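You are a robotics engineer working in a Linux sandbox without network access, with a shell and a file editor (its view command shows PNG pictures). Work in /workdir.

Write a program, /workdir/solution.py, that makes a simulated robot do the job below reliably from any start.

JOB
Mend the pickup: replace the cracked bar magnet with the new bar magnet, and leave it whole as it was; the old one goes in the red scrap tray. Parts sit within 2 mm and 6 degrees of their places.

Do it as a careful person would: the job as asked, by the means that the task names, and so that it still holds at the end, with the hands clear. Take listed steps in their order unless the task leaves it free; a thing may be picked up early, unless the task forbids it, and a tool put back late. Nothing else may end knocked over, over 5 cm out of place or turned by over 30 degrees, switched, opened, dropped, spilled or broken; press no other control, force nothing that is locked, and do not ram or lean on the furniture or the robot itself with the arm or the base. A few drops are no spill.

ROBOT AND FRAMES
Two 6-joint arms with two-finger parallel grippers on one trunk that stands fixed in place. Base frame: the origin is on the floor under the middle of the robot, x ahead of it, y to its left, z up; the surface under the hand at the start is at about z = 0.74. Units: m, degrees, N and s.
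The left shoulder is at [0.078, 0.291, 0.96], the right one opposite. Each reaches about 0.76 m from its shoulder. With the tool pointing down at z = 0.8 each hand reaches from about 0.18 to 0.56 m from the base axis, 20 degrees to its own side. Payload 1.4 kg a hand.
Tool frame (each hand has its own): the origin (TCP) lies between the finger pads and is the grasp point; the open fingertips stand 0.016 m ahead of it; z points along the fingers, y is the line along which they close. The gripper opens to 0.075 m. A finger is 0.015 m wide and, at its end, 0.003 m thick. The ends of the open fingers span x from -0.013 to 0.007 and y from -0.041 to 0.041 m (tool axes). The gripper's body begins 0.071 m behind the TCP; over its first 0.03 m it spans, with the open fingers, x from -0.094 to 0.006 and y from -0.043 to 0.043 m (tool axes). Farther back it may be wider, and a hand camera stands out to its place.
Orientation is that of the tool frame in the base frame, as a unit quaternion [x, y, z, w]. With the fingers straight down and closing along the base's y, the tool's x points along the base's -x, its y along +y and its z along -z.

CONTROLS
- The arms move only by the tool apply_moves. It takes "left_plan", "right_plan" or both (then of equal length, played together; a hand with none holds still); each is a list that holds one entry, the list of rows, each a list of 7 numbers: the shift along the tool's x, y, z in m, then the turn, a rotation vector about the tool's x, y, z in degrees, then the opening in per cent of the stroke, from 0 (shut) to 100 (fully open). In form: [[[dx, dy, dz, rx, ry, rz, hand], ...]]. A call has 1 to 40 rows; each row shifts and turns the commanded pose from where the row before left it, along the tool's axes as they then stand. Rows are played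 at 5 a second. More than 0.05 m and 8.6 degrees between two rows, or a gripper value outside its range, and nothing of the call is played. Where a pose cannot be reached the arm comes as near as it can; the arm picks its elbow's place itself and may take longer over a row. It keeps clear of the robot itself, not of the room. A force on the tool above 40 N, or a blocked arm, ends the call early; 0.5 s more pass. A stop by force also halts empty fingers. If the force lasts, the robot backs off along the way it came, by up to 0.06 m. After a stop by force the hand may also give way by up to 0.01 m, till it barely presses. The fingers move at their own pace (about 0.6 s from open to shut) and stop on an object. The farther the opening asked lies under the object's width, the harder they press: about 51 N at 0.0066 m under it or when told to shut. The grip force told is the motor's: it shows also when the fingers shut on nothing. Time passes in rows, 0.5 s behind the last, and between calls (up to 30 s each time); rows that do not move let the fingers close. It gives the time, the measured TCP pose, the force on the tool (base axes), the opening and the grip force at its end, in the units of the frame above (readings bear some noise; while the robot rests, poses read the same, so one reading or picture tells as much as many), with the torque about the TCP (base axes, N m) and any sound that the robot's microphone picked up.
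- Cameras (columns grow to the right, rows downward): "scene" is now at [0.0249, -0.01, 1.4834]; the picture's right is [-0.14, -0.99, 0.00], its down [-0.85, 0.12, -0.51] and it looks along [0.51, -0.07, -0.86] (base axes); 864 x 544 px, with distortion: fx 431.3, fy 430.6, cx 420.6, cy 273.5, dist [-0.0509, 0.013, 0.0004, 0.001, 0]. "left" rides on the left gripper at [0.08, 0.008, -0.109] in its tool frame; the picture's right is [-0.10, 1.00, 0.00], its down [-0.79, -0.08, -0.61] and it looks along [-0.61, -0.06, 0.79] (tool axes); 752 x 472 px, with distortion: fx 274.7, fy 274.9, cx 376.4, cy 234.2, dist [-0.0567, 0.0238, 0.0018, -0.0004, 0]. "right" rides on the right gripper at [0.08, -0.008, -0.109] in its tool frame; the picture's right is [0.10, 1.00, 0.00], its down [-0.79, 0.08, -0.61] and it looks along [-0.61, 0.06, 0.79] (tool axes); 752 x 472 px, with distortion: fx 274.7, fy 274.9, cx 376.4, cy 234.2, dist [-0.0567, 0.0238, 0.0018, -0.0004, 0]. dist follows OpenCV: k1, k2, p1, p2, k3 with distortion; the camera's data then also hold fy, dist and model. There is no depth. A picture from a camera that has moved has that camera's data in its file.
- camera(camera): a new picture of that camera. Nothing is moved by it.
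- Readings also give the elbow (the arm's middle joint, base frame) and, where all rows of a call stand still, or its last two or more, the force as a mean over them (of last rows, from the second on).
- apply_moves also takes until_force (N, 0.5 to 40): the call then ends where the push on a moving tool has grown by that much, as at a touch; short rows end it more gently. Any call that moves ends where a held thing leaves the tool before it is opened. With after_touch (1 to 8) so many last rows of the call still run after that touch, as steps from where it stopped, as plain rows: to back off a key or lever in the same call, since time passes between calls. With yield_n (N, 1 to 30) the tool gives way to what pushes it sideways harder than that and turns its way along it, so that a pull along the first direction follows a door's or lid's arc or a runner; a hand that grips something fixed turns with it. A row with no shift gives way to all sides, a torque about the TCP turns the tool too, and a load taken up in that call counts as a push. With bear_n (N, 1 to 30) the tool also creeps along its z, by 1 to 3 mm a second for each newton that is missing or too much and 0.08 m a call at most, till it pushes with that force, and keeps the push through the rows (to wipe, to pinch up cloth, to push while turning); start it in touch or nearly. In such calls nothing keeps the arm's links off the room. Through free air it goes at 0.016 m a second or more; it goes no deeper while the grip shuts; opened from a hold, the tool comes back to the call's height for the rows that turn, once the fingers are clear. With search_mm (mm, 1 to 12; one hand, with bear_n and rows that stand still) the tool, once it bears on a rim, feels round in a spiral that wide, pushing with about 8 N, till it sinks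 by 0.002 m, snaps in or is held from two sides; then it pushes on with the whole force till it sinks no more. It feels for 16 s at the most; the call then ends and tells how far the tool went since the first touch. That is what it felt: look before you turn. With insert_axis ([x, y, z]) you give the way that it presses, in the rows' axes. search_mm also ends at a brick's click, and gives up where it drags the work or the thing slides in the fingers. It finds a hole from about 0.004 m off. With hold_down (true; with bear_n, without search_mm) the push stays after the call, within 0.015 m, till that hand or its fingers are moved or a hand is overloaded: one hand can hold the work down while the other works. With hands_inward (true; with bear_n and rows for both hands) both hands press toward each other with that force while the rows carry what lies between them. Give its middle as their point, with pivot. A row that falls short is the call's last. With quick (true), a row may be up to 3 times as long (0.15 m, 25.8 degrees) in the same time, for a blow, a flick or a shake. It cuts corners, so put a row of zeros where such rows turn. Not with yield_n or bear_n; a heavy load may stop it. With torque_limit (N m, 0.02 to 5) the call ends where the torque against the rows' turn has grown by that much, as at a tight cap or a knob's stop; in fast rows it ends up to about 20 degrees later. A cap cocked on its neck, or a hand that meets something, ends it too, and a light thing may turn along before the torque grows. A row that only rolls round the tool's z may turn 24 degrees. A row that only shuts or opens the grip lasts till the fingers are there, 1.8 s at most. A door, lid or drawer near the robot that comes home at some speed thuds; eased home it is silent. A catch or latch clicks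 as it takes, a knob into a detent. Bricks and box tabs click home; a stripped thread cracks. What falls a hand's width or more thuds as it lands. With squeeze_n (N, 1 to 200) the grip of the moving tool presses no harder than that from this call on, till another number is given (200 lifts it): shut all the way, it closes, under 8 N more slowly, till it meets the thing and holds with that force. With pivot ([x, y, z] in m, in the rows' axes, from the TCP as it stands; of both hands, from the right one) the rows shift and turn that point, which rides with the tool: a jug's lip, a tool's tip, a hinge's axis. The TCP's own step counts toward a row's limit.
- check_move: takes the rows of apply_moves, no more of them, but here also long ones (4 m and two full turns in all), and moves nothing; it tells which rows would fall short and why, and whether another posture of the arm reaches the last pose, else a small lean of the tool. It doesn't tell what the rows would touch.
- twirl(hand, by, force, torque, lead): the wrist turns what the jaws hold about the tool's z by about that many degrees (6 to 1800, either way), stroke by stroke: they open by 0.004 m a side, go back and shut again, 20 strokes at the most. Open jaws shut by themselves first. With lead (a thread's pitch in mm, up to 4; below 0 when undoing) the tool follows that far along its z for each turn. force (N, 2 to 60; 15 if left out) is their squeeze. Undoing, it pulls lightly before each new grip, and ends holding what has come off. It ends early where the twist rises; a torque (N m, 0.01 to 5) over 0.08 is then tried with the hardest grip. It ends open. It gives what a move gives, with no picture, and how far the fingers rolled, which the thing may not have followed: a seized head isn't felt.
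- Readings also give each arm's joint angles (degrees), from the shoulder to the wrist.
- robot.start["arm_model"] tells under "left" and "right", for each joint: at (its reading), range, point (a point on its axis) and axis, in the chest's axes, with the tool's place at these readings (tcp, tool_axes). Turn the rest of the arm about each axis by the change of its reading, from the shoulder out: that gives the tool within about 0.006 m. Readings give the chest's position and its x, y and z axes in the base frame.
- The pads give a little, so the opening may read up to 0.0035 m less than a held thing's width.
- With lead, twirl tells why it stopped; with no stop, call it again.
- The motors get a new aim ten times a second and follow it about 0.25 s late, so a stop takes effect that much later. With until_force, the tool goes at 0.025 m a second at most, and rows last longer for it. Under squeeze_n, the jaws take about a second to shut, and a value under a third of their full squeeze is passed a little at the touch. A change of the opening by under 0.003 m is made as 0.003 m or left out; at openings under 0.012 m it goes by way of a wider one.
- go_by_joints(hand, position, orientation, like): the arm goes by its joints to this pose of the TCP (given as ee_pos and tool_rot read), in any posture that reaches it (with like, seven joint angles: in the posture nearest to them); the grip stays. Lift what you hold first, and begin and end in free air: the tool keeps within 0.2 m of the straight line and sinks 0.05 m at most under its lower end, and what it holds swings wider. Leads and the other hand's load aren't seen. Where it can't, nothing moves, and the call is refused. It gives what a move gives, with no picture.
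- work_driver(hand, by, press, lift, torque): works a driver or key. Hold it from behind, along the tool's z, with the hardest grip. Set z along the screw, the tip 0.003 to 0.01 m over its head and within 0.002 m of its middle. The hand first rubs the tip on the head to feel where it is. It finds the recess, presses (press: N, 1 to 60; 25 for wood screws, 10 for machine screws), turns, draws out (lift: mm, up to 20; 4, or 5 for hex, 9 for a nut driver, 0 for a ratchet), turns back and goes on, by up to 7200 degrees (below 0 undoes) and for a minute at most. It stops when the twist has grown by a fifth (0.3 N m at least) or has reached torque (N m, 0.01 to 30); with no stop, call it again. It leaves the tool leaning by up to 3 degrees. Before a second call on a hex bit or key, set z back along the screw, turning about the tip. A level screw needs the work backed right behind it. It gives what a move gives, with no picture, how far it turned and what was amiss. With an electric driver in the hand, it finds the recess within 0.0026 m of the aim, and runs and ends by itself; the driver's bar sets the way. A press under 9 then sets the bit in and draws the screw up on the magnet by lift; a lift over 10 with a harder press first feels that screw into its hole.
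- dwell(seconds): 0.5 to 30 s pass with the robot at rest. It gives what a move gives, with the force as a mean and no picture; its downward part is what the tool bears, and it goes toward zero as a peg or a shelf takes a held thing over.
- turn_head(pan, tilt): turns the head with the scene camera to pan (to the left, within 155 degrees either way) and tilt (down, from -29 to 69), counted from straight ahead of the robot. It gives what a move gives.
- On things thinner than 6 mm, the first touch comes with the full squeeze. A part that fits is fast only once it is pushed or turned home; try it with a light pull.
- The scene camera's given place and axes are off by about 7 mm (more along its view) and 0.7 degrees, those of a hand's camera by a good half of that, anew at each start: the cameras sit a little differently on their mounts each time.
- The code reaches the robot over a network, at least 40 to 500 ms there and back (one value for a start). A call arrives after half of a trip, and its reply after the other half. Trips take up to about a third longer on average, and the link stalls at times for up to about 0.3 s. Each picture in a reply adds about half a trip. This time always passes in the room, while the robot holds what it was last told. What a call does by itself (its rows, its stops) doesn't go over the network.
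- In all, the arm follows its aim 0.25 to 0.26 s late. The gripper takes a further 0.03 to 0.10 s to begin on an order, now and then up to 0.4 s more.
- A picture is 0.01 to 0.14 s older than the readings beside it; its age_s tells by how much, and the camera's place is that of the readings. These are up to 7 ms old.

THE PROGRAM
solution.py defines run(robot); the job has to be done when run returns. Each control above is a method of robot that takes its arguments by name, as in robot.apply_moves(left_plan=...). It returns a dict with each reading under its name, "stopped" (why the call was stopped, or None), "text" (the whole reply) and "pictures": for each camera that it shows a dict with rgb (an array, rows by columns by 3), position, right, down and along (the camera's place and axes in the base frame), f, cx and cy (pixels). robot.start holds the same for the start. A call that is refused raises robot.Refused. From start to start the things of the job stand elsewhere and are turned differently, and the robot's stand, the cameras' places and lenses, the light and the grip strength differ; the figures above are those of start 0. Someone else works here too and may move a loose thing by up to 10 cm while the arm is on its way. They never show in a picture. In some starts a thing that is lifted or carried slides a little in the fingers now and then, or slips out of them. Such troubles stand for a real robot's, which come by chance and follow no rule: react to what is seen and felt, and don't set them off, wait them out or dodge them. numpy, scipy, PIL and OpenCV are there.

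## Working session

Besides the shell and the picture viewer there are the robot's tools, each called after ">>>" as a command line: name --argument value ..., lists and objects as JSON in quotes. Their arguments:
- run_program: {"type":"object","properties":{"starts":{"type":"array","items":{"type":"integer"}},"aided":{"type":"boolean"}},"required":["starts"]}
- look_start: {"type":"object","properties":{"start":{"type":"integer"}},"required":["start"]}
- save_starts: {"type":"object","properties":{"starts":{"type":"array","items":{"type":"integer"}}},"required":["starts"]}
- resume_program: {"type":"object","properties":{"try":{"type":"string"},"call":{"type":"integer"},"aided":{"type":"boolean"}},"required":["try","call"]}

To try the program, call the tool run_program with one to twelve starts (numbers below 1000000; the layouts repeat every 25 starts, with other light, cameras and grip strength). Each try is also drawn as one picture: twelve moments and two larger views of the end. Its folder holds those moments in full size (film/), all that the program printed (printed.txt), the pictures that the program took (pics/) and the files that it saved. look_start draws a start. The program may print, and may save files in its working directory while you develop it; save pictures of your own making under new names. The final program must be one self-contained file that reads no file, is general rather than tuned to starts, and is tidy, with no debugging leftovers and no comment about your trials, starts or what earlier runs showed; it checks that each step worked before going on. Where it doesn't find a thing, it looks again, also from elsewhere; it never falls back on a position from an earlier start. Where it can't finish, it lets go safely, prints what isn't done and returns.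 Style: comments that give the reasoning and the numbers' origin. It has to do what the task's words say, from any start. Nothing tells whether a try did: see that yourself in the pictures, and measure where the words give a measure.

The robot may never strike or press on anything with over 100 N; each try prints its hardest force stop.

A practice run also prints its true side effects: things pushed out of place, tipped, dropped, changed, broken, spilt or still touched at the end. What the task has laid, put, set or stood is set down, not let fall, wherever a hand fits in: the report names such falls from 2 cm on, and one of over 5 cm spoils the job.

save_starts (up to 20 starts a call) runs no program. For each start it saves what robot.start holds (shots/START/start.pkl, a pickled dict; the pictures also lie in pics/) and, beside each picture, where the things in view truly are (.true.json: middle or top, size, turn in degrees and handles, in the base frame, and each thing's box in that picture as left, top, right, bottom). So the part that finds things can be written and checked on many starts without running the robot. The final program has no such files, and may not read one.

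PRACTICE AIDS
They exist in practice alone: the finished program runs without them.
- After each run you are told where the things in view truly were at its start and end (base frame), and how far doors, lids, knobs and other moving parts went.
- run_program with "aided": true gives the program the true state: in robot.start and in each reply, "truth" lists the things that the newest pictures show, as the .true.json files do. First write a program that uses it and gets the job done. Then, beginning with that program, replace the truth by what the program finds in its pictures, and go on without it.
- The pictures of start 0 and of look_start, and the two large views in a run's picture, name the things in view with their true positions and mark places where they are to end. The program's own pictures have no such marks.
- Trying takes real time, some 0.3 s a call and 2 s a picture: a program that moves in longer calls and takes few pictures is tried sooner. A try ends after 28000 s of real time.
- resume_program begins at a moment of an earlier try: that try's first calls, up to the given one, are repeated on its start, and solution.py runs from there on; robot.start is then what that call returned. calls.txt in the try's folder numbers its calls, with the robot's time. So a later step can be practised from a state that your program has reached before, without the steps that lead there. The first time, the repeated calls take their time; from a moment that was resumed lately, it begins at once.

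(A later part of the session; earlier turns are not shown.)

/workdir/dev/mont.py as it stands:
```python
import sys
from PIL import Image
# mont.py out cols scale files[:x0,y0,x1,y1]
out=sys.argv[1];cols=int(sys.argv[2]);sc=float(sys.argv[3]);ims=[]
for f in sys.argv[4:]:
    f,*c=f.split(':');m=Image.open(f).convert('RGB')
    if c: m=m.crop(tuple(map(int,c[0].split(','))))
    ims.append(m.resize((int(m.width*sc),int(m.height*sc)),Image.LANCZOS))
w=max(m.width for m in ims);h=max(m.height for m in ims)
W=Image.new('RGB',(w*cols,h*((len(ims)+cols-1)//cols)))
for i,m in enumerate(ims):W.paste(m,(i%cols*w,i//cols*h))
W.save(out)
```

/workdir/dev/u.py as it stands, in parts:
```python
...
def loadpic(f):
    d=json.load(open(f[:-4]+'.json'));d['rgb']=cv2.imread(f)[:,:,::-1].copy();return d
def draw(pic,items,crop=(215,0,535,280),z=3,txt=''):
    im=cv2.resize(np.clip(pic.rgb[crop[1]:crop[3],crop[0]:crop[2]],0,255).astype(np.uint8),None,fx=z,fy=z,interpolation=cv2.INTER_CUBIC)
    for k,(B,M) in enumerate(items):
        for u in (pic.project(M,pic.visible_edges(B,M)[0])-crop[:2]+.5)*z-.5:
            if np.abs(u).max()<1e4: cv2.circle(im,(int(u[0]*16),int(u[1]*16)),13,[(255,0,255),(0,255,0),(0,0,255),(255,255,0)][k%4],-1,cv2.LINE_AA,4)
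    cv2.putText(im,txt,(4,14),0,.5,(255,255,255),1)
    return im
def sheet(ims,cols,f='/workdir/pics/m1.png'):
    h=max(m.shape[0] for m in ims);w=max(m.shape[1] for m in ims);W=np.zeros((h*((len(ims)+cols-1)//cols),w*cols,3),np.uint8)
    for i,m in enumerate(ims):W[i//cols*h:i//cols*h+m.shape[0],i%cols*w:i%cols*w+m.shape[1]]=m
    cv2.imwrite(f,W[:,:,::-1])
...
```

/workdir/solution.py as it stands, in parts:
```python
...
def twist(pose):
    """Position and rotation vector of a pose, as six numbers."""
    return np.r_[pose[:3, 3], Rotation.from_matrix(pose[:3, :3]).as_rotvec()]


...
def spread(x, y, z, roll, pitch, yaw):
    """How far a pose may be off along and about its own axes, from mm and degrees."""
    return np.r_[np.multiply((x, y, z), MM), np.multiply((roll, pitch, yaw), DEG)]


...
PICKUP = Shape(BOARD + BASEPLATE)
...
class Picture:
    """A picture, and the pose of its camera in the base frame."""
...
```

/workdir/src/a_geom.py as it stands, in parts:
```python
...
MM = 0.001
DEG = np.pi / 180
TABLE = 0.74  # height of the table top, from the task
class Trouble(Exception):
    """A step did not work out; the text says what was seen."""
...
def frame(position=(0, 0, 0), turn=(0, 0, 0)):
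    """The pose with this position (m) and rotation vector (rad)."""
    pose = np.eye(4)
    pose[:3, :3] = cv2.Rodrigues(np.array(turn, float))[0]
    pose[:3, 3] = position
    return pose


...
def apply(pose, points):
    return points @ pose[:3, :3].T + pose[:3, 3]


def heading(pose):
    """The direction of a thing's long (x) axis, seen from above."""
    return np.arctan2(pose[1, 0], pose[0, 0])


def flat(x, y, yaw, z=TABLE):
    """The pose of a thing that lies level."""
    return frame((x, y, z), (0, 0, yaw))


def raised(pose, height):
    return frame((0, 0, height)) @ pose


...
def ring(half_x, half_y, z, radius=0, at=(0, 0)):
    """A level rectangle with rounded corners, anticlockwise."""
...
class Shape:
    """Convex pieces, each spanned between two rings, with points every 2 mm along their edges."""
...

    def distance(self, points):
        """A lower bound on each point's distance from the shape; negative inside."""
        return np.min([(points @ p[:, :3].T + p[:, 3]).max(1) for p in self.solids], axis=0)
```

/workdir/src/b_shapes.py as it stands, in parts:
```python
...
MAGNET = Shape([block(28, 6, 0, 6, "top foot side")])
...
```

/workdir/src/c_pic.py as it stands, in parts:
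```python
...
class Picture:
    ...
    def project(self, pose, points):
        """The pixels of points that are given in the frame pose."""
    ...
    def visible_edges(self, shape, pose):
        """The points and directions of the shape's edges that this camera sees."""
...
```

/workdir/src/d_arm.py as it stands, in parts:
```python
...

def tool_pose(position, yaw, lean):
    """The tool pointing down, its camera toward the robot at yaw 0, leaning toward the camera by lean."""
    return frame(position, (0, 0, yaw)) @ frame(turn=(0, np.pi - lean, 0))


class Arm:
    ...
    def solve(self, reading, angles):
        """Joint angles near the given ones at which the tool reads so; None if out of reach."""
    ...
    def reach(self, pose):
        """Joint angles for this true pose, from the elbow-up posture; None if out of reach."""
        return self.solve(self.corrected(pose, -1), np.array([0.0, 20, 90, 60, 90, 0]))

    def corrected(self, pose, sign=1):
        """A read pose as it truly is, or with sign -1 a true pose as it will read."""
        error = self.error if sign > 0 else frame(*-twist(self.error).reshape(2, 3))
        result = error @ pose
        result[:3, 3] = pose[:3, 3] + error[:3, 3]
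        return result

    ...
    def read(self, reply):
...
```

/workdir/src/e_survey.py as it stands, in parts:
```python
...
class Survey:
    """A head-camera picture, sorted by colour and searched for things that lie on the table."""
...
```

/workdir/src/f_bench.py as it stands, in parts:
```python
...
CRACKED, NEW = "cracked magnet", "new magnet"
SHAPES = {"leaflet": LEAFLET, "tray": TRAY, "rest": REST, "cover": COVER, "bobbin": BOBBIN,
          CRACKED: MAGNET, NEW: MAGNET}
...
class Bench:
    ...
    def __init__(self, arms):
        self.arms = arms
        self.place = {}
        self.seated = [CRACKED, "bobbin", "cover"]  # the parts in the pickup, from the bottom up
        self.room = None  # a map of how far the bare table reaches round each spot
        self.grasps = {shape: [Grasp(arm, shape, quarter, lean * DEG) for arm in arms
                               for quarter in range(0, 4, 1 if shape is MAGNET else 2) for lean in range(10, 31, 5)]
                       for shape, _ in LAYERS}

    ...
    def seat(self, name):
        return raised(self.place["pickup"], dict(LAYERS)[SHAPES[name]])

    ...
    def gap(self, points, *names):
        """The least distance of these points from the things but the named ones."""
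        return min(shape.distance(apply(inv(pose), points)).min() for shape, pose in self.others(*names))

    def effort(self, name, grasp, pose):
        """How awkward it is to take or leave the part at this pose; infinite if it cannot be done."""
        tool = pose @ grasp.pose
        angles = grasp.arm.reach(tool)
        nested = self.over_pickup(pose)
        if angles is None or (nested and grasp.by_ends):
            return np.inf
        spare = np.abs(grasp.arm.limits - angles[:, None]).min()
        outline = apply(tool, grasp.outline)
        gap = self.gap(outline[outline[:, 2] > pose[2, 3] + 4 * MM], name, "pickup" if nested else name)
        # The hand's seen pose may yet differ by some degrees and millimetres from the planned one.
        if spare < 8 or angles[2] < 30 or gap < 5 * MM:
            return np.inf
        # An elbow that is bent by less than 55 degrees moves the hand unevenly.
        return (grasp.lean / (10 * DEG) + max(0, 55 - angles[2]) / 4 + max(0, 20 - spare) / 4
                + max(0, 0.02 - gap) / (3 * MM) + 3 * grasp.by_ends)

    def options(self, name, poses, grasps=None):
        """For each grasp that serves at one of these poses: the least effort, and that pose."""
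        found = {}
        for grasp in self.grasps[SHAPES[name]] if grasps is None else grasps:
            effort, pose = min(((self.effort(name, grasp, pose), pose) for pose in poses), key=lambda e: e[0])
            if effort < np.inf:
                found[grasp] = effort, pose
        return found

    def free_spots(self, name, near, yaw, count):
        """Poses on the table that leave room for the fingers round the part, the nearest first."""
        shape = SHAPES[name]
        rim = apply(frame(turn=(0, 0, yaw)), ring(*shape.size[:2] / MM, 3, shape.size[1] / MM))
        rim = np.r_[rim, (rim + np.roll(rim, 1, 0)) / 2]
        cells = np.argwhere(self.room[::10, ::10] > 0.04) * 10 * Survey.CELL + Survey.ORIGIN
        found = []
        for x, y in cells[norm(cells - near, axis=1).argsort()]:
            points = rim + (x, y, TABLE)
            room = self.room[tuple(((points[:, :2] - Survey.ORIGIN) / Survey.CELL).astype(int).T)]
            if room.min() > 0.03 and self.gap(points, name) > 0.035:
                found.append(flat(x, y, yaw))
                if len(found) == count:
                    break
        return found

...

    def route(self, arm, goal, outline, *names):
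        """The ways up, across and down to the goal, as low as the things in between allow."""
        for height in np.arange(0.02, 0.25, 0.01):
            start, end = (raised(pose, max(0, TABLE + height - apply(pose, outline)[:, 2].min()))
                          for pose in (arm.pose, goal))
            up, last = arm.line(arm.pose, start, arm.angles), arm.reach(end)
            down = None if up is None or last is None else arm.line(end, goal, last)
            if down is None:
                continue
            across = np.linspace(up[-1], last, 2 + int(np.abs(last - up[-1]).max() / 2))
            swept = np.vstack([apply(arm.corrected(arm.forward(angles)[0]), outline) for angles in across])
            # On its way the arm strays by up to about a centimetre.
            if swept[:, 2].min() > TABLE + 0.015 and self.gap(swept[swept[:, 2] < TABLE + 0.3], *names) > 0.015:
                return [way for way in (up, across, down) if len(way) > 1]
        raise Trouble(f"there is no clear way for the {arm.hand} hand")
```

```bash
cd /workdir; python3 - <<'E'
s=open('/workdir/src/f_bench.py').read()
a=s.index("    def free_spots(");b=s.index("    def route(")
s=s[:a]+'''    def free_spots(self, name, near, yaw):
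        """Poses on the table that leave room for the fingers round the part, the nearest first."""
        shape = SHAPES[name]
        rim = apply(frame(turn=(0, 0, yaw)), ring(*shape.size[:2] / MM, 3, shape.size[1] / MM))
        rim = np.r_[rim, (rim + np.roll(rim, 1, 0)) / 2]
        cells = np.argwhere(self.room[::10, ::10] > 0.045) * 10 * Survey.CELL + Survey.ORIGIN
        for x, y in cells[norm(cells - near, axis=1).argsort()]:
            points = rim + (x, y, TABLE)
            room = self.room[tuple(((points[:, :2] - Survey.ORIGIN) / Survey.CELL).astype(int).T)]
            if room.min() > 0.03 and self.gap(points, name) > 0.035:
                yield flat(x, y, yaw)

    def plan(self, name, target):
        """The grasp and the goal for moving a part to the "pickup", the "tray" or the "table".

        Where no grasp serves well at both ends, the goal is a spot on the table from which one does."""
        pose = self.place[name]
        takes = self.options(name, [pose])
        if target == "pickup":  # only the magnet is the same either way round
            goals = [self.seat(name) @ frame(turn=(0, 0, a)) for a in ((0, np.pi) if name == NEW else (0,))]
        elif target == "tray":
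            goals = [raised(self.place["tray"], 4 * MM) @ frame(turn=(0, 0, a)) for a in np.arange(8) * np.pi / 4]
        else:
            goals = list(islice((spot for spot in self.free_spots(name, pose[:2, 3], heading(pose))
                                 if any(self.effort(name, grasp, spot) < 5 for grasp in takes)), 10))
        leaves = self.options(name, goals) if goals else {}
        plans = [(takes[grasp][0] + leaves[grasp][0], grasp, leaves[grasp][1]) for grasp in takes if grasp in leaves]
        if not any(effort < 9 for effort, _, _ in plans):
            plans += self.relays(name, takes, leaves)
        if not plans:
            raise Trouble(f"neither hand can bring the {name} to the {target}")
        return min(plans, key=lambda plan: plan[0])[1:]

    def relays(self, name, takes, leaves):
        """Plans that lay the part down on the way, where both arms reach well, to take it anew."""
        takes, leaves = ({grasp: options[grasp][0] for grasp in list(options)[:8]} for options in (takes, leaves))
        plans = []
        for yaw in np.arange(8) * np.pi / 4:
            for spot in islice(self.free_spots(name, np.array([0.4, 0.0]), yaw), 4):
                there = self.options(name, [spot], [*takes, *leaves])
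                onward = min((leaves[grasp] + there[grasp][0] for grasp in leaves if grasp in there), default=None)
                plans += [(takes[grasp] + there[grasp][0] + onward, grasp, spot)
                          for grasp in takes if grasp in there and onward is not None]
        return plans

'''+s[b:]
s=s.replace('''                found[grasp] = effort, pose
        return found''','''                found[grasp] = effort, pose
        return dict(sorted(found.items(), key=lambda item: item[1][0]))''').replace("the least effort, and that pose.","the least effort, and that pose; easiest first.").replace("angles[2] < 30","angles[2] < 33")
open('/workdir/src/f_bench.py','w').write(s)
s=open('/workdir/src/a_geom.py').read()
open('/workdir/src/a_geom.py','w').write("from itertools import islice\n\n"+s)
E
python3 dev/p1.py
```

```text
0  |cov l10 e1+1 (0.39,0.14,-90) |bob l10 e1+1 (0.49,0.24,-90) |cra l30 e3+3 (0.51,-0.08,-45) |cra r10 e1+1 |new l10 e1+1 |bob l10 e1+1 |cov l10 e1+1 9s
1  |cov l10 e1+1 (0.45,0.22,-90) |bob l10 e1+1 (0.45,0.34,-90) |cra l10 e1+1 (0.43,-0.02,0) |cra r25 e2+2 |new l10 e4+1 |bob l10 e1+1 |cov l10 e1+1 9s
2  |cov l20 e2+2 (0.43,0.08,-90) |bob l20 e3+2 (0.55,0.28,-90) |cra l20 e2+2 (0.41,-0.04,-90) |cra r15 e2+2 |new l20 e2+2 |bob l20 e2+3 |cov l20 e2+2 12s
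3  |cov l20 e2+2 (0.45,0.18,-90) |bob l20 e3+2 (0.55,0.28,-90) |cra l20 e2+2 (0.41,-0.02,-90) |cra r15 e2+2 |new l20 e2+2 |bob l20 e2+3 |cov l20 e2+2 8s
4  |cov l10 e1+1 (0.45,0.24,-90) |bob l10 e1+1 (0.55,0.34,-90) |cra l10 e1+1 (0.41,0.00,-90) |cra r20 e2+2 |new l10 e1+1 |bob l10 e1+1 |cov l10 e1+1 8s
5  |cov l10 e1+1 (0.45,0.18,-90) |bob l10 e1+1 (0.45,0.30,-90) |cra l10 e1+1 (0.41,-0.06,-90) |cra r20 e2+2 |new l10 e1+1 |bob l10 e1+1 |cov l10 e1+1 9s
6  |cov l10 e1+1 (0.39,0.12,-90) |bob l10 e1+1 (0.41,0.28,-90) |cra l10 e1+1 (0.39,-0.06,0) |cra r10 e1+1 |new l10 e2+1 |bob l10 e1+1 |cov l10 e1+1 8s
7  |cov l10 e1+1 (0.39,0.08,-90) |bob l10 e1+1 (0.41,0.20,-90) |cra l10 e1+1 (0.39,-0.02,0) |cra r10 e1+1 |new l25 e5+2 |bob l10 e1+1 |cov l10 e1+1 9s
8  |cov l10 e1+1 (0.39,0.08,-90) |bob l10 e1+1 (0.41,0.20,-90) |cra l10 e1+1 (0.39,-0.02,0) |cra r10 e1+1 |new l10 e3+1 |bob l10 e1+1 |cov l10 e1+1 8s
9  |cov l10 e1+1 (0.39,0.12,-90) |bob l10 e1+1 (0.41,0.24,-90) |cra l15 e2+2 (0.37,-0.12,-45) |cra r10 e1+1 |new l30 e7+3 |bob l10 e1+1 |cov l10 e1+1 11s
10  |cov l20 e2+2 (0.45,0.16,-90) |bob l20 e3+2 (0.55,0.28,-90) |cra l20 e2+2 (0.41,-0.04,-90) |cra r15 e2+2 |new l20 e2+2 |bob l20 e2+3 |cov l20 e2+2 9s
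11  |cov l10 e1+1 (0.39,0.20,-90) |bob l10 e1+1 (0.47,0.34,-90) |cra l10 e1+1 (0.39,-0.06,0) |cra r10 e1+1 |new l10 e1+1 |bob l10 e1+1 |cov l10 e1+1 9s
12  |cov l10 e1+1 (0.39,0.12,-90) |bob l10 e1+1 (0.41,0.24,-90) |cra l20 e2+3 (0.49,-0.02,-90) |cra r15 e2+2 |new l25 e4+2 |bob l10 e1+1 |cov l10 e1+1 8s
13  |cov l10 e1+1 (0.45,0.14,-90) |bob l10 e1+1 (0.55,0.34,-90) |cra l10 e1+1 (0.41,0.00,-90) |cra r20 e2+2 |new l10 e1+1 |bob l10 e1+1 |cov l10 e1+1 9s
14  |cov l10 e1+1 (0.45,0.22,-90) |bob l10 e1+1 (0.45,0.34,-90) |cra l10 e1+1 (0.43,-0.02,0) |cra r25 e2+2 |new l10 e1+1 |bob l10 e1+1 |cov l10 e1+1 8s
15  |cov l20 e2+2 (0.45,0.18,-90) |bob l20 e3+2 (0.55,0.28,-90) |cra l20 e2+2 (0.41,0.00,-90) |cra r15 e2+2 |new l20 e2+2 |bob l20 e2+3 |cov l20 e2+2 12s
16  |cov l10 e1+1 (0.39,0.26,-90) |bob l10 e1+1 (0.49,0.34,-90) |cra l10 e1+1 (0.39,-0.06,0) |cra r10 e1+1 |new l10 e1+1 |bob l10 e1+1 |cov l10 e1+1 8s
17  |cov l10 e1+1 (0.39,0.18,-90) |bob l10 e1+1 (0.41,0.30,-90) |cra l10 e1+1 (0.39,-0.06,0) |cra r10 e1+1 |new l30E e7+6 (0.39,-0.06,0) |new l10 e1+1 |bob l10 e1+1 |cov l10 e1+1 9s
18  |cov l10 e1+1 (0.39,0.12,-90) |bob l10 e1+1 (0.41,0.24,-90) |cra l15 e2+2 (0.37,-0.12,-45) |cra r10 e1+1 |new l10 e6+1 |bob l10 e1+1 |cov l10 e1+1 7s
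19  |cov l15 e2+2 (0.39,0.08,-90) |bob l15 e2+2 (0.47,0.18,-90) |cra r30 e3+3 |new l15 e2+2 |bob l15 e2+2 |cov l15 e2+2 4s
20  |cov l10 e1+1 (0.39,0.12,-90) |bob l10 e1+1 (0.49,0.24,-90) |cra l25 e2+2 (0.37,-0.16,-45) |cra r10 e1+1 |new l10 e2+1 |bob l10 e1+1 |cov l10 e1+1 8s
21  |cov l30 e3+3 (0.45,0.18,-90) |bob l30 e3+3 (0.41,0.02,-90) |cra l30 e3+7 (0.55,-0.06,-45) |cra r30 e7+3 |new l30 e3+3 |bob l30 e3+3 |cov l30 e3+3 11sTraceback (most recent call last):
  File "/workdir/dev/p1.py", line 17, in <module>
    g,G=B.plan(*st);n=st[0]
        ~~~~~~^^^^^
  File "/workdir/src/f_bench.py", line 114, in plan
    raise Trouble(f"neither hand can bring the {name} to the {target}")
Trouble: neither hand can bring the cracked magnet to the tray
```

```bash
cd /workdir; python3 - <<'E'
s=open('/workdir/src/f_bench.py').read()
s=s.replace("for lean in range(10, 31, 5)]","for lean in range(10, 41, 5)]")
s=s.replace('''    def free_spots(self, name, near, yaw):''','''    def free_spots(self, name, near, yaw, apart=10):''').replace('''the nearest first."""
        shape''','''the nearest first.

        They lie so many cells of the map apart."""
        shape''').replace("self.room[::10, ::10] > 0.045) * 10 *","self.room[::apart, ::apart] > 0.036) * apart *")
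s=s.replace("self.gap(points, name) > 0.035","self.gap(points, name) > (0.028 if shape is MAGNET else 0.035)")
s=s.replace("islice(self.free_spots(name, np.array([0.4, 0.0]), yaw), 4)","islice(self.free_spots(name, np.array([0.38, 0.0]), yaw, 15), 12)")
s=s.replace("(grasp.lean / (10 * DEG) +","(max(grasp.lean / DEG / 10, grasp.lean / DEG / 3 - 7) +")
open('/workdir/src/f_bench.py','w').write(s)
s=open('/workdir/src/a_geom.py').read()
a=s.index("    def distance(");
s=s[:a]+'''    def distance(self, points):
        """A lower bound, up to 0.05 m, on the distance of the nearest of these points; negative inside."""
        points = points[((points > self.corners.min(0) - 0.05) & (points < self.size + 0.05)).all(1)]
        return min((points @ p[:, :3].T + p[:, 3]).max(1).min(initial=0.05) for p in self.solids)


'''
open('/workdir/src/a_geom.py','w').write(s)
s=open('/workdir/src/d_arm.py').read()
s=s.replace('''        return self.solve(self.corrected(pose, -1), np.array([0.0, 20, 90, 60, 90, 0]))''','''        reading = self.corrected(pose, -1)
        if norm(apply(reading, WRIST) - self.pivots[0]) > 0.62:  # more than the arm's links add up to
            return None
        return self.solve(reading, np.array([0.0, 20, 90, 60, 90, 0]))''')
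s=s.replace('''def tool_pose(''','''WRIST = np.array([-44, 0, -166]) * MM  # where the last two joints' axes meet, in the tool frame


def tool_pose(''',1)
open('/workdir/src/d_arm.py','w').write(s)
E
sed -i 's/shape.distance(apply(inv(pose), points)).min() for/shape.distance(apply(inv(pose), points)) for/' src/f_bench.py
python3 dev/p1.py 0 2 7 9 12 17 18 20 & python3 dev/p1.py 21 22 23 24 19 8 1; wait
```

```text
21  |cov l30 e3+3 (0.45,0.18,-90) |bob l30 e3+3 (0.41,0.02,-90) |cra l30 e3+4 (0.50,-0.03,0) |cra r15 e2+1 |new l30 e3+3 |bob l30 e3+3 |cov l30 e3+3 9s
0  |cov l10 e1+1 (0.39,0.14,-90) |bob l10 e1+1 (0.49,0.24,-90) |cra l10 e1+1 (0.35,-0.06,-90) |cra r10 e1+1 |new l10 e1+1 |bob l10 e1+1 |cov l10 e1+1 10s
22  |cov l30 e3+3 (0.45,0.12,-90) |bob l30 e3+3 (0.41,0.00,-90) |cra l30 e3+3 (0.47,0.00,-90) |cra r15 e1+1 |new r25 e3+2 (0.47,0.00,-90) |new l30 e3+3 |bob l30 e3+3 |cov l30 e3+3 13s
2  |cov l20 e2+2 (0.43,0.08,-90) |bob l20 e3+2 (0.55,0.28,-90) |cra l20 e2+2 (0.41,-0.03,-90) |cra r15 e1+1 |new l20 e2+2 |bob l20 e2+3 |cov l20 e2+2 12s
23  |cov l30 e3+3 (0.45,0.12,-90) |bob l30 e3+3 (0.41,0.00,-90) |cra l40 e6+12 |new l30 e4+3 |bob l30 e3+3 |cov l30 e3+3 7s
7  |cov l10 e1+1 (0.39,0.08,-90) |bob l10 e1+1 (0.41,0.20,-90) |cra l10 e1+1 (0.38,-0.03,45) |cra r10 e1+1 |new l25 e5+2 |bob l10 e1+1 |cov l10 e1+1 10s
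24  |cov l10 e1+1 (0.31,0.12,-45) |bob l10 e1+1 (0.33,0.24,-45) |cra l10 e1+1 (0.41,-0.03,0) |cra r40 e6+10 |new l10 e1+1 |bob l10 e1+1 |cov l10 e1+1 13s
19  |cov l15 e2+1 (0.39,0.08,-90) |bob l15 e2+1 (0.47,0.18,-90) |cra r30 e3+3 |new l15 e1+2 |bob l15 e1+2 |cov l15 e1+2 4s
9  |cov l10 e1+1 (0.39,0.14,-90) |bob l10 e1+1 (0.49,0.28,-90) |cra l10 e1+1 (0.38,0.03,0) |cra r10 e1+1 |new r30 e5+3 (0.38,0.03,0) |new l10 e1+1 |bob l10 e1+1 |cov l10 e1+1 17s
8  |cov l10 e1+1 (0.39,0.08,-90) |bob l10 e1+1 (0.41,0.20,-90) |cra l10 e1+1 (0.38,-0.03,45) |cra r10 e1+1 |new l10 e3+1 |bob l10 e1+1 |cov l10 e1+1 10s
12  |cov l10 e1+1 (0.39,0.14,-90) |bob l10 e1+1 (0.49,0.28,-90) |cra l10 e1+1 (0.38,0.03,0) |cra r10 e1+1 |new l25 e4+2 |bob l10 e1+1 |cov l10 e1+1 10s
1  |cov l10 e1+1 (0.45,0.22,-90) |bob l10 e1+1 (0.45,0.34,-90) |cra l10 e1+1 (0.41,-0.03,45) |cra r25 e2+2 |new l10 e4+1 |bob l10 e1+1 |cov l10 e1+1 10s
17  |cov l10 e1+1 (0.39,0.18,-90) |bob l10 e1+1 (0.41,0.30,-90) |cra l10 e1+1 (0.38,-0.06,0) |cra r10 e1+1 |new l30E e7+6 (0.38,-0.06,0) |new l10 e1+1 |bob l10 e1+1 |cov l10 e1+1 16s
18  |cov l10 e1+1 (0.39,0.14,-90) |bob l10 e1+1 (0.49,0.28,-90) |cra l10 e1+1 (0.38,0.03,0) |cra r10 e1+1 |new l10 e6+1 |bob l10 e1+1 |cov l10 e1+1 10s
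20  |cov l10 e1+1 (0.39,0.12,-90) |bob l10 e1+1 (0.49,0.24,-90) |cra l10 e1+1 (0.35,-0.03,-90) |cra r10 e1+1 |new l10 e2+1 |bob l10 e1+1 |cov l10 e1+1 10s
```

```bash
cd /workdir; python3 - <<'E'
s=open('/workdir/src/f_bench.py').read()
s=s.replace('''        else:
            goals = list(islice((spot for spot in self.free_spots(name, pose[:2, 3], heading(pose))
''','''        else:  # toward the arm's own side, so that the middle stays free for passing things between the hands
            near = pose[:2, 3] + (-0.08, 0.12 if all(g.arm.hand == "left" for g in list(takes)[:1]) else -0.12)
            goals = list(islice((spot for spot in self.free_spots(name, near, heading(pose))
''').replace("for grasp in takes)), 10))","for grasp in takes)), 6))")
open('/workdir/src/f_bench.py','w').write(s)
E
cat > dev/hook.py <<'E'


# ======== development hook
import pickle as _pk, traceback as _tb, time as _time
_F=open('log.txt','w');_FITS=[];_S=dict(n=0,t=0,pic=None)
def _v(x): return ' '.join('%5.1f'%v for v in x)
def _md(M): return _v(twist(M)/spread(1,1,1,1,1,1))
def _say(*a): print('%3d %5.0f'%(_S['n'],_S['t']),*a,file=_F,flush=True)
def _nm(sh):
    for n,s in [*SHAPES.items(),*((f'P{k}',p) for k,p in enumerate(PICKUP))]:
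        if s is sh: return n.split()[-1]
    return 'fingers'
class _Robot:
    def __init__(s,r): s.r=r;s.start=r.start;s.Refused=r.Refused
    def __getattr__(s,k):
        f=getattr(s.r,k)
        def g(**kw):
            o=f(**kw);_S['n']+=1;_S['t']=o.get('t',_S['t'])
            if k=='camera':_S['pic']='%03d_%s'%(_S['n'],kw['camera'])
            for l in o['text'].split('\n'):
                if l.startswith('heard'):_say('   ',l)
            if o.get('stopped'):_say('    STOP',o['stopped'])
            if 'bear_n' in kw:_say('    TEXT',o['text'][:400].replace('\n',' / '))
            return o
        return g
_loc=Picture.locate
def _locate(s,shape,expected,doubt,*a):
    r=_loc(s,shape,expected,doubt,*a)
    if s.size[0]<800:
        _say('      see %-7s %.2f'%(_nm(shape),r[1]),_md(inv(expected)@r[0]))
    _FITS.append((_S['pic'],_nm(shape),expected,r[0],r[1],s.pose,[(x.pieces,p,m) for x,p,m in s.in_front],shape.pieces if _nm(shape)=='fingers' else None))
    return r
Picture.locate=_locate
def _wrap(cls,k,show):
    f=getattr(cls,k)
    def g(s,*a,**kw):
        t=show(s,*a,**kw)
        if t:_say(t)
        return f(s,*a,**kw)
    setattr(cls,k,g)
def _after(cls,k,show):
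    f=getattr(cls,k)
    def g(s,*a,**kw):
        r=f(s,*a,**kw);_say(show(s,r,*a,**kw));return r
    setattr(cls,k,g)
def _mv(k):
    f=getattr(Arm,k)
    def g(s,goal,*a,**kw):
        p=s.pose;f(s,goal,*a,**kw);q=s.pose
        _say('    %-5s'%k,_v(1000*(goal-p)[:3,3]),'|',_v(twist(goal@inv(p))[3:]/DEG),' left',_v(1000*(goal-q)[:3,3]),'|',_v(twist(goal@inv(q))[3:]/DEG),' F',_v(s.reply[s.hand+'_wrist_force']))
    setattr(Arm,k,g)
_mv('move');_mv('nudge')
_wrap(Job,'pick',lambda s,n,g:f'PICK {n} {g.arm.hand} lean {g.lean/DEG:.0f} ends {g.by_ends} at {_md(s.bench.place[n])}')
_wrap(Job,'lay_down',lambda s,g:f'LAY {_md(g)}')
_wrap(Job,'insert',lambda s,g:'INSERT')
_wrap(Job,'travel',lambda s,a,g:f'  travel {a.hand} err {_md(a.error)}')
_after(Job,'heights',lambda s,r,n,p:f'  HEIGHTS {_v(1000*r)} off {_md(inv(s.bench.seat(n))@p)}')
_after(Job,'survey',lambda s,r:'SURVEY '+'; '.join('%s %.0f %.0f %.0f'%(n,*1000*p[:2,3],heading(p)/DEG) for n,p in s.bench.place.items()))
_after(Arm,'set_opening',lambda s,r,o,**k:'  grip %.1f -> %.1f'%(1000*o,1000*s.opening))
_ti=Trouble.__init__
def _tinit(s,*a): _ti(s,*a);_say('TROUBLE',*a);print(_S['n'],*a)
Trouble.__init__=_tinit
_run=run
def run(robot):
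    try: _run(_Robot(robot))
    except Exception as e:
        _F.write(_tb.format_exc());print('EXC',repr(e))
    finally:
        _say('END cpu %.0f'%_time.process_time());_pk.dump(_FITS,open('fits.pkl','wb'));_F.close()
E
cat > mk.sh <<'E'
cd /workdir; cat src/*.py dev/hook.py > solution.py; python3 -m pyflakes solution.py 2>/dev/null; python3 -c "import ast;ast.parse(open('solution.py').read())"
E
sh mk.sh; python3 dev/p1.py 21 23 & python3 dev/p1.py 22 19; wait
```

```text
21  |cov l30 e3+3 (0.45,0.20,-90) |bob l30 e3+3 (0.53,0.24,-90) |cra l30 e3+3 (0.41,0.00,45) |cra r10 e1+1 |new l30 e3+3 |bob l30 e3+3 |cov l30 e3+3 8s
22  |cov l30 e3+3 (0.45,0.20,-90) |bob l30 e3+3 (0.53,0.24,-90) |cra l30 e3+3 (0.44,0.00,0) |cra r10 e1+1 |new r25 e3+2 (0.41,0.00,-90) |new l30 e3+3 |bob l30 e3+3 |cov l30 e3+3 14s
23  |cov l30 e3+3 (0.45,0.20,-90) |bob l30 e3+3 (0.53,0.24,-90) |cra l30 e3+3 (0.41,0.00,45) |cra r10 e1+1 |new l30 e4+3 |bob l30 e3+3 |cov l30 e3+3 9s
19  |cov l15 e2+1 (0.39,0.14,-90) |bob l15 e2+1 (0.47,0.18,-90) |cra r30 e3+3 |new l15 e1+2 |bob l15 e1+2 |cov l15 e1+2 3s
```

>>> run_program --starts '[0]'

```text
start 0: the program ran to its end; ended at 90 s after 46 calls; force stops 0; side effects: none; picture: runs/015_start0/film.png
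truly, at the start (base frame, m): new bar magnet middle [0.382, 0.03, 0.743], turned 75.0 degrees; wound bobbin middle [0.495, 0.08, 0.782], turned -90.0 degrees; pickup cover middle [0.495, 0.08, 0.779], turned -90.0 degrees; red scrap tray top [0.505, -0.21, 0.744], turned -90.0 degrees; magnet rest middle [0.425, -0.09, 0.744], turned -90.0 degrees; red scrap tray middle [0.505, -0.21, 0.752], turned -90.0 degrees; pickup leaflet middle [0.678, 0.198, 0.873], turned -88.0 degrees
truly, at the end (base frame, m): new bar magnet middle [0.382, 0.03, 0.743], turned 75.0 degrees; wound bobbin middle [0.47, 0.197, 0.754], turned -71.0 degrees; pickup cover middle [0.399, 0.205, 0.751], turned -90.0 degrees; cracked bar magnet middle [0.495, 0.08, 0.773], turned -90.0 degrees; red scrap tray top [0.505, -0.21, 0.744], turned -90.0 degrees; pickup leaflet middle [0.678, 0.198, 0.873], turned -88.0 degrees; magnet rest middle [0.425, -0.09, 0.744], turned -90.0 degrees; red scrap tray middle [0.505, -0.21, 0.752], turned -90.0 degrees
46 the left arm stopped: stopped in row 9 (left hand): the held thing left the tool; the commanded pose is now the measured one
EXC Trouble('the left arm stopped: stopped in row 9 (left hand): the held thing left the tool; the commanded pose is now the measured one')
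```

```bash
cd /workdir; cat runs/015_start0/log.txt; tail -5 runs/015_start0/calls.txt | cut -c1-200; ls runs/015_start0/pics | grep png | tr '\n' ' '
```

```text
  0     0       see fingers 0.86   8.6  -1.3  -8.9   0.6   0.3  -0.3
  0     0       see fingers 0.76   2.5   0.5 -10.8   0.1  -0.0   0.2
  4    13 SURVEY pickup 505 95 -90; leaflet 607 212 -88; tray 514 -198 -90; rest 434 -77 -90; new magnet 390 44 -105; cracked magnet 505 95 -90; bobbin 505 95 -90; cover 505 95 -90
  4    13       see P3      0.81   6.0 -20.2 -10.5  -1.7   1.6  -2.4
  4    13       see P3      0.89  -2.5 -18.7   8.1   0.7   1.8   1.8
  4    13 PICK cover left lean 10 ends False at 504.7  95.0 768.0   0.0   0.0 -90.0
  5    19   grip 50.0 -> 50.1
  5    19   travel left err  10.3   4.5   2.8  -1.6  -1.7   2.4
  7    26       see P3      0.80   8.2   0.8   2.1  -0.8   0.7   0.5
  8    29     move    5.5 -12.8 -23.7 |   0.1  -0.9   0.1  left   2.8  -1.1   0.8 |  -0.1  -0.5   0.4  F  -3.2   1.8   0.0
  9    29       see P3      0.80  -0.4   0.3   0.3   0.1   0.1   0.2
 10    31     nudge   2.9  -0.9  -6.9 |   0.1  -0.6   0.6  left  -2.8   1.8  -2.3 |   0.6   0.8  -0.1  F   0.5  -0.7   0.8
 11    31       see P3      0.78  -0.2  -0.2  -0.4   0.0  -0.0   0.1
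 12    34     nudge  -3.0   2.1  -2.7 |   0.6   0.8   0.0  left  -0.4   0.5   1.7 |   0.2   0.4   0.1  F  -0.8  -1.7   1.3
 13    34       see P3      0.77  -0.0   0.2   0.3   0.1   0.0  -0.2
 14    36     nudge  -0.2   0.4 -18.0 |   0.2   0.4  -0.0  left   1.5  -0.3  -3.9 |   0.4   0.6  -0.1  F   0.7   0.1   0.6
 15    36       see P3      0.80   0.2  -0.2  -0.4  -0.1  -0.1   0.1
 16    38     nudge   1.4  -0.4  -4.3 |   0.3   0.6   0.0  left   0.8  -0.6   0.6 |   0.4   0.8  -0.1  F  -0.2  -0.1   1.0
 17    38       see P3      0.81  -0.4   0.2  -0.1  -0.1   0.1   0.1
 18    40   grip 0.0 -> 35.7
 20    44     heard: pop
 20    44     move    0.0   0.0  32.0 |  -0.0  -0.0  -0.0  left  -1.5   0.6   3.6 |   0.2   0.3  -0.1  F   0.4  -1.0  -1.1
 21    44       see cover   0.77  -0.1  -0.0   3.5  -0.4   0.6  -0.0
 21    44 LAY 410.0 220.0 740.0   0.0   0.0 -90.0
 21    44   travel left err   8.0  13.3   0.8  -2.5  -2.3   1.6
 25    54       see cover   0.82  -0.1  -0.0   3.5  -0.4   0.6  -0.1
 26    56     nudge   1.2  -0.8 -11.2 |  -0.1  -0.5  -0.1  left   0.6  -0.2  -1.0 |   0.4   1.1   0.2  F   0.4  -0.4   0.9
 27    58     nudge   0.6  -0.2 -11.0 |   0.4   1.1   0.2  left   0.3  -0.4  -2.1 |   1.0   3.1  -0.0  F  -0.2  -0.7   4.7
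 28    60     nudge   0.3  -0.4  -6.1 |   1.0   3.1  -0.0  left   0.4  -0.2  -5.9 |   1.2   4.0  -0.1  F  -1.1  -0.5   8.7
 30    63   grip 50.0 -> 49.8
 31    66     move    0.0   0.0  42.0 |  -0.0  -0.0   0.0  left  -2.4   0.1  -0.8 |   0.4   0.9  -0.1  F   0.6  -0.2  -0.6
 32    66       see cover   0.88  -0.2  -1.6  -2.3  -0.5  -0.0  -0.0
 32    66 PICK bobbin left lean 15 ends False at 504.7  95.0 776.0   0.0   0.0 -90.0
 33    67   grip 43.0 -> 43.2
 33    67   travel left err   7.5  13.2   3.1  -2.4  -2.8   1.6
 35    73       see P2      0.72   1.0  -0.5   2.3   0.3   0.1   0.0
 36    75     move   -1.5  -2.0 -28.4 |  -0.1  -0.2   0.3  left  -0.6  -0.1  -3.6 |  -0.1  -0.4   0.1  F   0.4   1.3   0.2
 37    75       see P2      0.71   0.4  -0.3   0.1   0.1  -0.2  -0.1
 38    78     nudge  -0.9  -0.2 -11.5 |  -0.3  -0.5  -0.0  left   1.6   0.3   2.6 |  -0.2  -0.4   0.2  F   2.5   0.2   0.6
 39    78       see P2      0.68   0.3   0.2  -0.1   0.1  -0.2  -0.0
 40    80     nudge   1.7   0.2 -10.0 |  -0.4  -0.5   0.2  left   1.6   0.1  -0.0 |  -0.2   0.1  -0.3  F   0.2  -0.3   0.4
 41    80       see P2      0.69  -0.3   0.1  -0.2   0.0  -0.0   0.2
 42    82   grip 0.0 -> 28.5
 44    86     move    0.0   0.0  24.0 |   0.0  -0.0   0.0  left   0.3  -0.1   4.7 |   0.1   0.2  -0.0  F   0.3  -0.3  -1.1
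 45    86       see bobbin  0.71  -0.4   0.0   0.8  -0.0  -0.4  -0.3
 45    86 LAY 490.0 260.0 740.0   0.0   0.0 -90.0
 45    86   travel left err   8.8  14.3   0.9  -2.1  -2.3   1.5
 46    90     STOP stopped in row 9 (left hand): the held thing left the tool; the commanded pose is now the measured one
 46    90 TROUBLE the left arm stopped: stopped in row 9 (left hand): the held thing left the tool; the commanded pose is now the measured one
Traceback (most recent call last):
  File "solution.py", line 1065, in run
    try: _run(_Robot(robot))
         ~~~~^^^^^^^^^^^^^^^
  File "solution.py", line 1000, in run
    Job(robot).work()
    ~~~~~~~~~~~~~~~^^
  File "solution.py", line 994, in work
    self.lay_down(goal)
    ~~~~~~~~~~~~~^^^^^^
  File "solution.py", line 1039, in g
    return f(s,*a,**kw)
  File "solution.py", line 907, in lay_down
    self.travel(arm, raised(goal, 0.02) @ inv(self.held[2]))
    ~~~~~~~~~~~^^^^^^^^^^^^^^^^^^^^^^^^^^^^^^^^^^^^^^^^^^^^^
  File "solution.py", line 1039, in g
    return f(s,*a,**kw)
  File "solution.py", line 774, in travel
    arm.follow(way)
    ~~~~~~~~~~^^^^^
  File "solution.py", line 448, in follow
    self.play(aims + aims[-1:] * 2)
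    ~~~~~~~~~^^^^^^^^^^^^^^^^^^^^^^
  File "solution.py", line 428, in play
    raise Trouble(f"the {self.hand} arm stopped: {self.reply['stopped'] or 'out of reach'}")
<run_path>.Trouble: the left arm stopped: stopped in row 9 (left hand): the held thing left the tool; the commanded pose is now the measured one
 46    90 END cpu 13
42 81.7 s apply_moves
43 83.7 s apply_moves
44 85.9 s apply_moves
45 85.9 s camera
46 89.7 s apply_moves
000_left.png 000_right.png 000_scene.png 006_scene.png 011_left.png 013_left.png 015_left.png 018_left.png 020_left.png 022_left.png 027_left.png 033_left.png 042_left.png 046_left.png 048_left.png 050_left.png 053_left.png 058_left.png 
```

View /workdir/runs/015_start0/film.png

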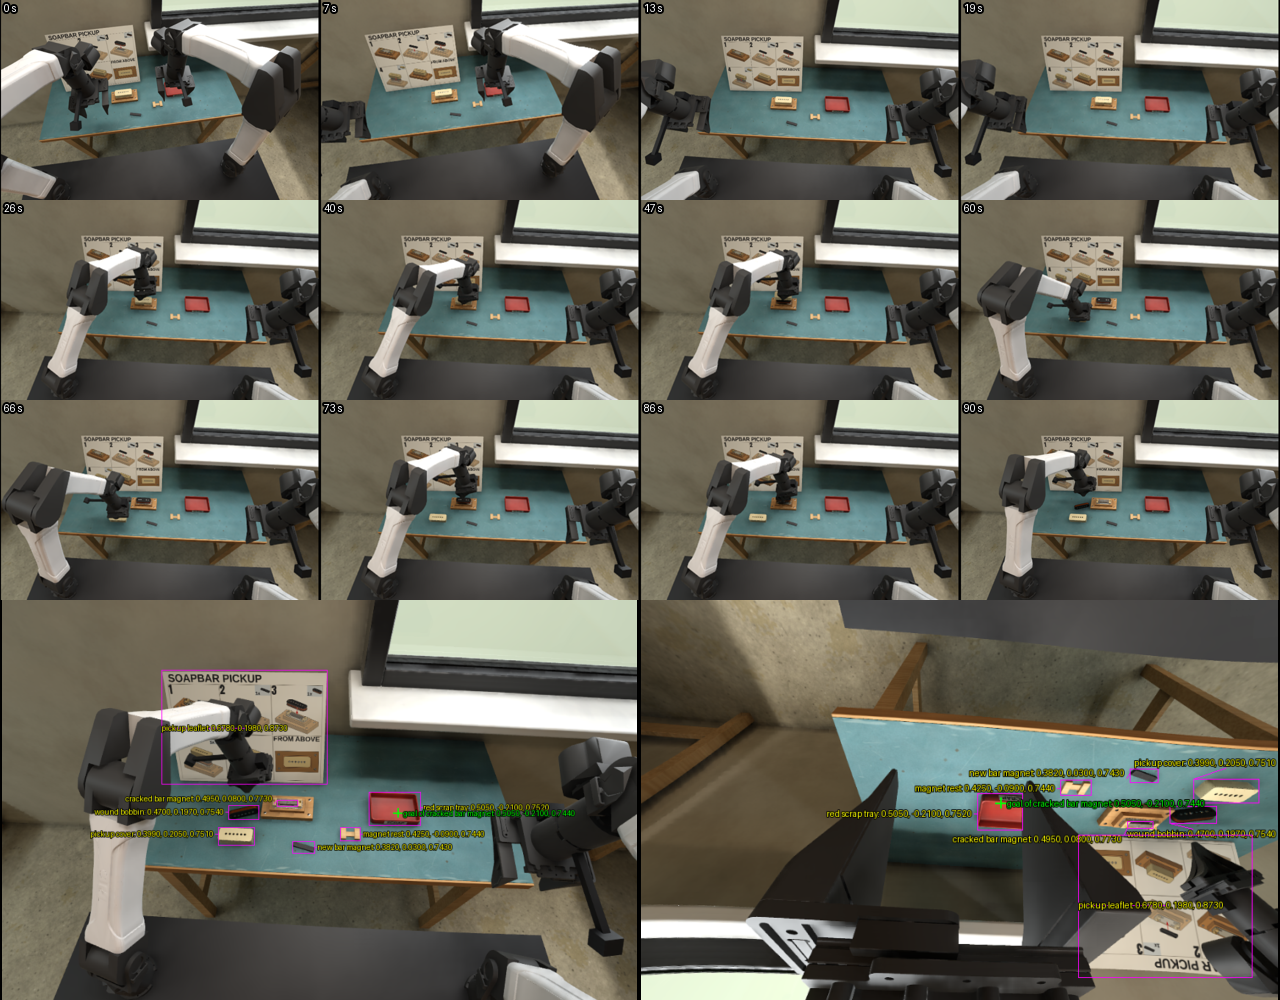

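```bash
cd /workdir; ls runs/015_start0/ runs/015_start0/film; cat runs/015_start0/calls.txt | head -12; f=$(ls runs/015_start0/film/* | tail -3); echo $f; wc -l src/*
```

```text
runs/015_start0/:
calls.txt
film
film.png
fits.pkl
log.txt
pics
printed.txt
solution.py

runs/015_start0/film:
00_0s.png
01_7s.png
02_13s.png
03_19s.png
04_26s.png
05_40s.png
06_47s.png
07_60s.png
08_66s.png
09_73s.png
10_86s.png
11_90s.png
1 7.0 s apply_moves
2 11.4 s apply_moves
3 12.6 s turn_head
4 12.6 s camera
5 19.4 s apply_moves
6 26.4 s apply_moves
7 26.5 s camera
8 29.2 s apply_moves
9 29.2 s camera
10 31.4 s apply_moves
11 31.4 s camera
12 33.6 s apply_moves
runs/015_start0/film/09_73s.png runs/015_start0/film/10_86s.png runs/015_start0/film/11_90s.png
  119 src/a_geom.py
   46 src/b_shapes.py
  152 src/c_pic.py
  193 src/d_arm.py
   84 src/e_survey.py
  148 src/f_bench.py
  258 src/g_job.py
 1000 total
```

```bash
cd /workdir; python3 -c "
from PIL import Image;print(Image.open('runs/015_start0/film/11_90s.png').size)"; python3 dev/mont.py pics/m1.png 2 3 runs/015_start0/film/11_90s.png:200,180,440,360 runs/015_start0/pics/058_left.png:255,100,495,300
```

```text
(640, 400)
```

View /workdir/pics/m1.png

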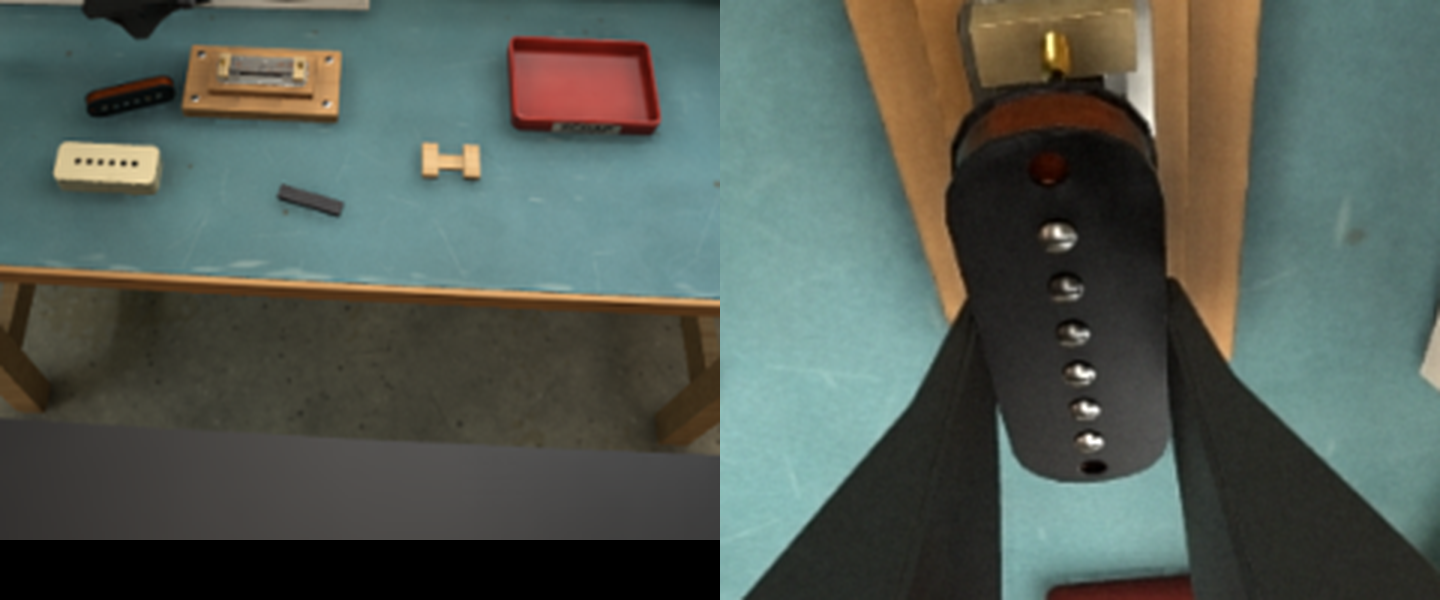

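```bash
cd /workdir; cat > dev/ov.py <<'E'
# ov.py run cols zoom call[:crop]...
exec(open('/workdir/dev/u.py').read())
def load(run):
    run=glob.glob(f'/workdir/runs/{run}')[0];F=pickle.load(open(run+'/fits.pkl','rb'))
    calls=[int(l.split()[0]) for l in open(run+'/calls.txt') if 'camera' in l]
    files=[f for f in sorted(glob.glob(run+'/pics/*.png'),key=lambda f:int(os.path.basename(f).split('_')[0])) if '/000_' not in f]
    return F,dict(zip(calls,files))
SH={**{n.split()[-1]:s for n,s in SHAPES.items()},**{f'P{k}':p for k,p in enumerate(PICKUP)}}
def pic_of(f,file):
    p=Picture(loadpic(file),f[5]);p.in_front=[(Shape(x),P,m) for x,P,m in f[6]];return p
if __name__=='__main__':
    F,files=load(sys.argv[1]);ims=[];z=float(sys.argv[3])
    for a in sys.argv[4:]:
        c,*cr=a.split(':');c=int(c);cr=tuple(map(int,cr[0].split(','))) if cr else (235,40,515,320)
        fs=[f for f in F if f[0] and int(f[0].split('_')[0])==c]
        p=Picture(loadpic(files[c]));im=draw(p,[],cr,z,f'{c} '+' '.join('%s %.2f'%(f[1],f[4]) for f in fs))
        for k,f in enumerate(fs):
            p=pic_of(f,files[c]);B=SH[f[1]] if f[7] is None else Shape(f[7]);it=[(B,f[3])]
            L=[p.project(f[3],p.visible_edges(B,f[3])[0])]
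            if k==0 and p.in_front and p.size[0]<800:
                B,P,_=p.in_front[0];keep=p.in_front;p.in_front=[];L.append(p.project(P,p.visible_edges(B,P)[0]))
            for j,U in enumerate(L):
                for u in (U-cr[:2]+.5)*z-.5:
                    if np.abs(u).max()<1e4: cv2.circle(im,(int(u[0]*16),int(u[1]*16)),13,(255,255,0) if j else [(255,0,255),(0,255,0),(0,0,255)][k%3],-1,cv2.LINE_AA,4)
        ims.append(im)
    sheet(ims,int(sys.argv[2]))
E
python3 dev/ov.py 015_start0 3 2.2 17 21 25 32 41 45
```

```text
(no output)
```

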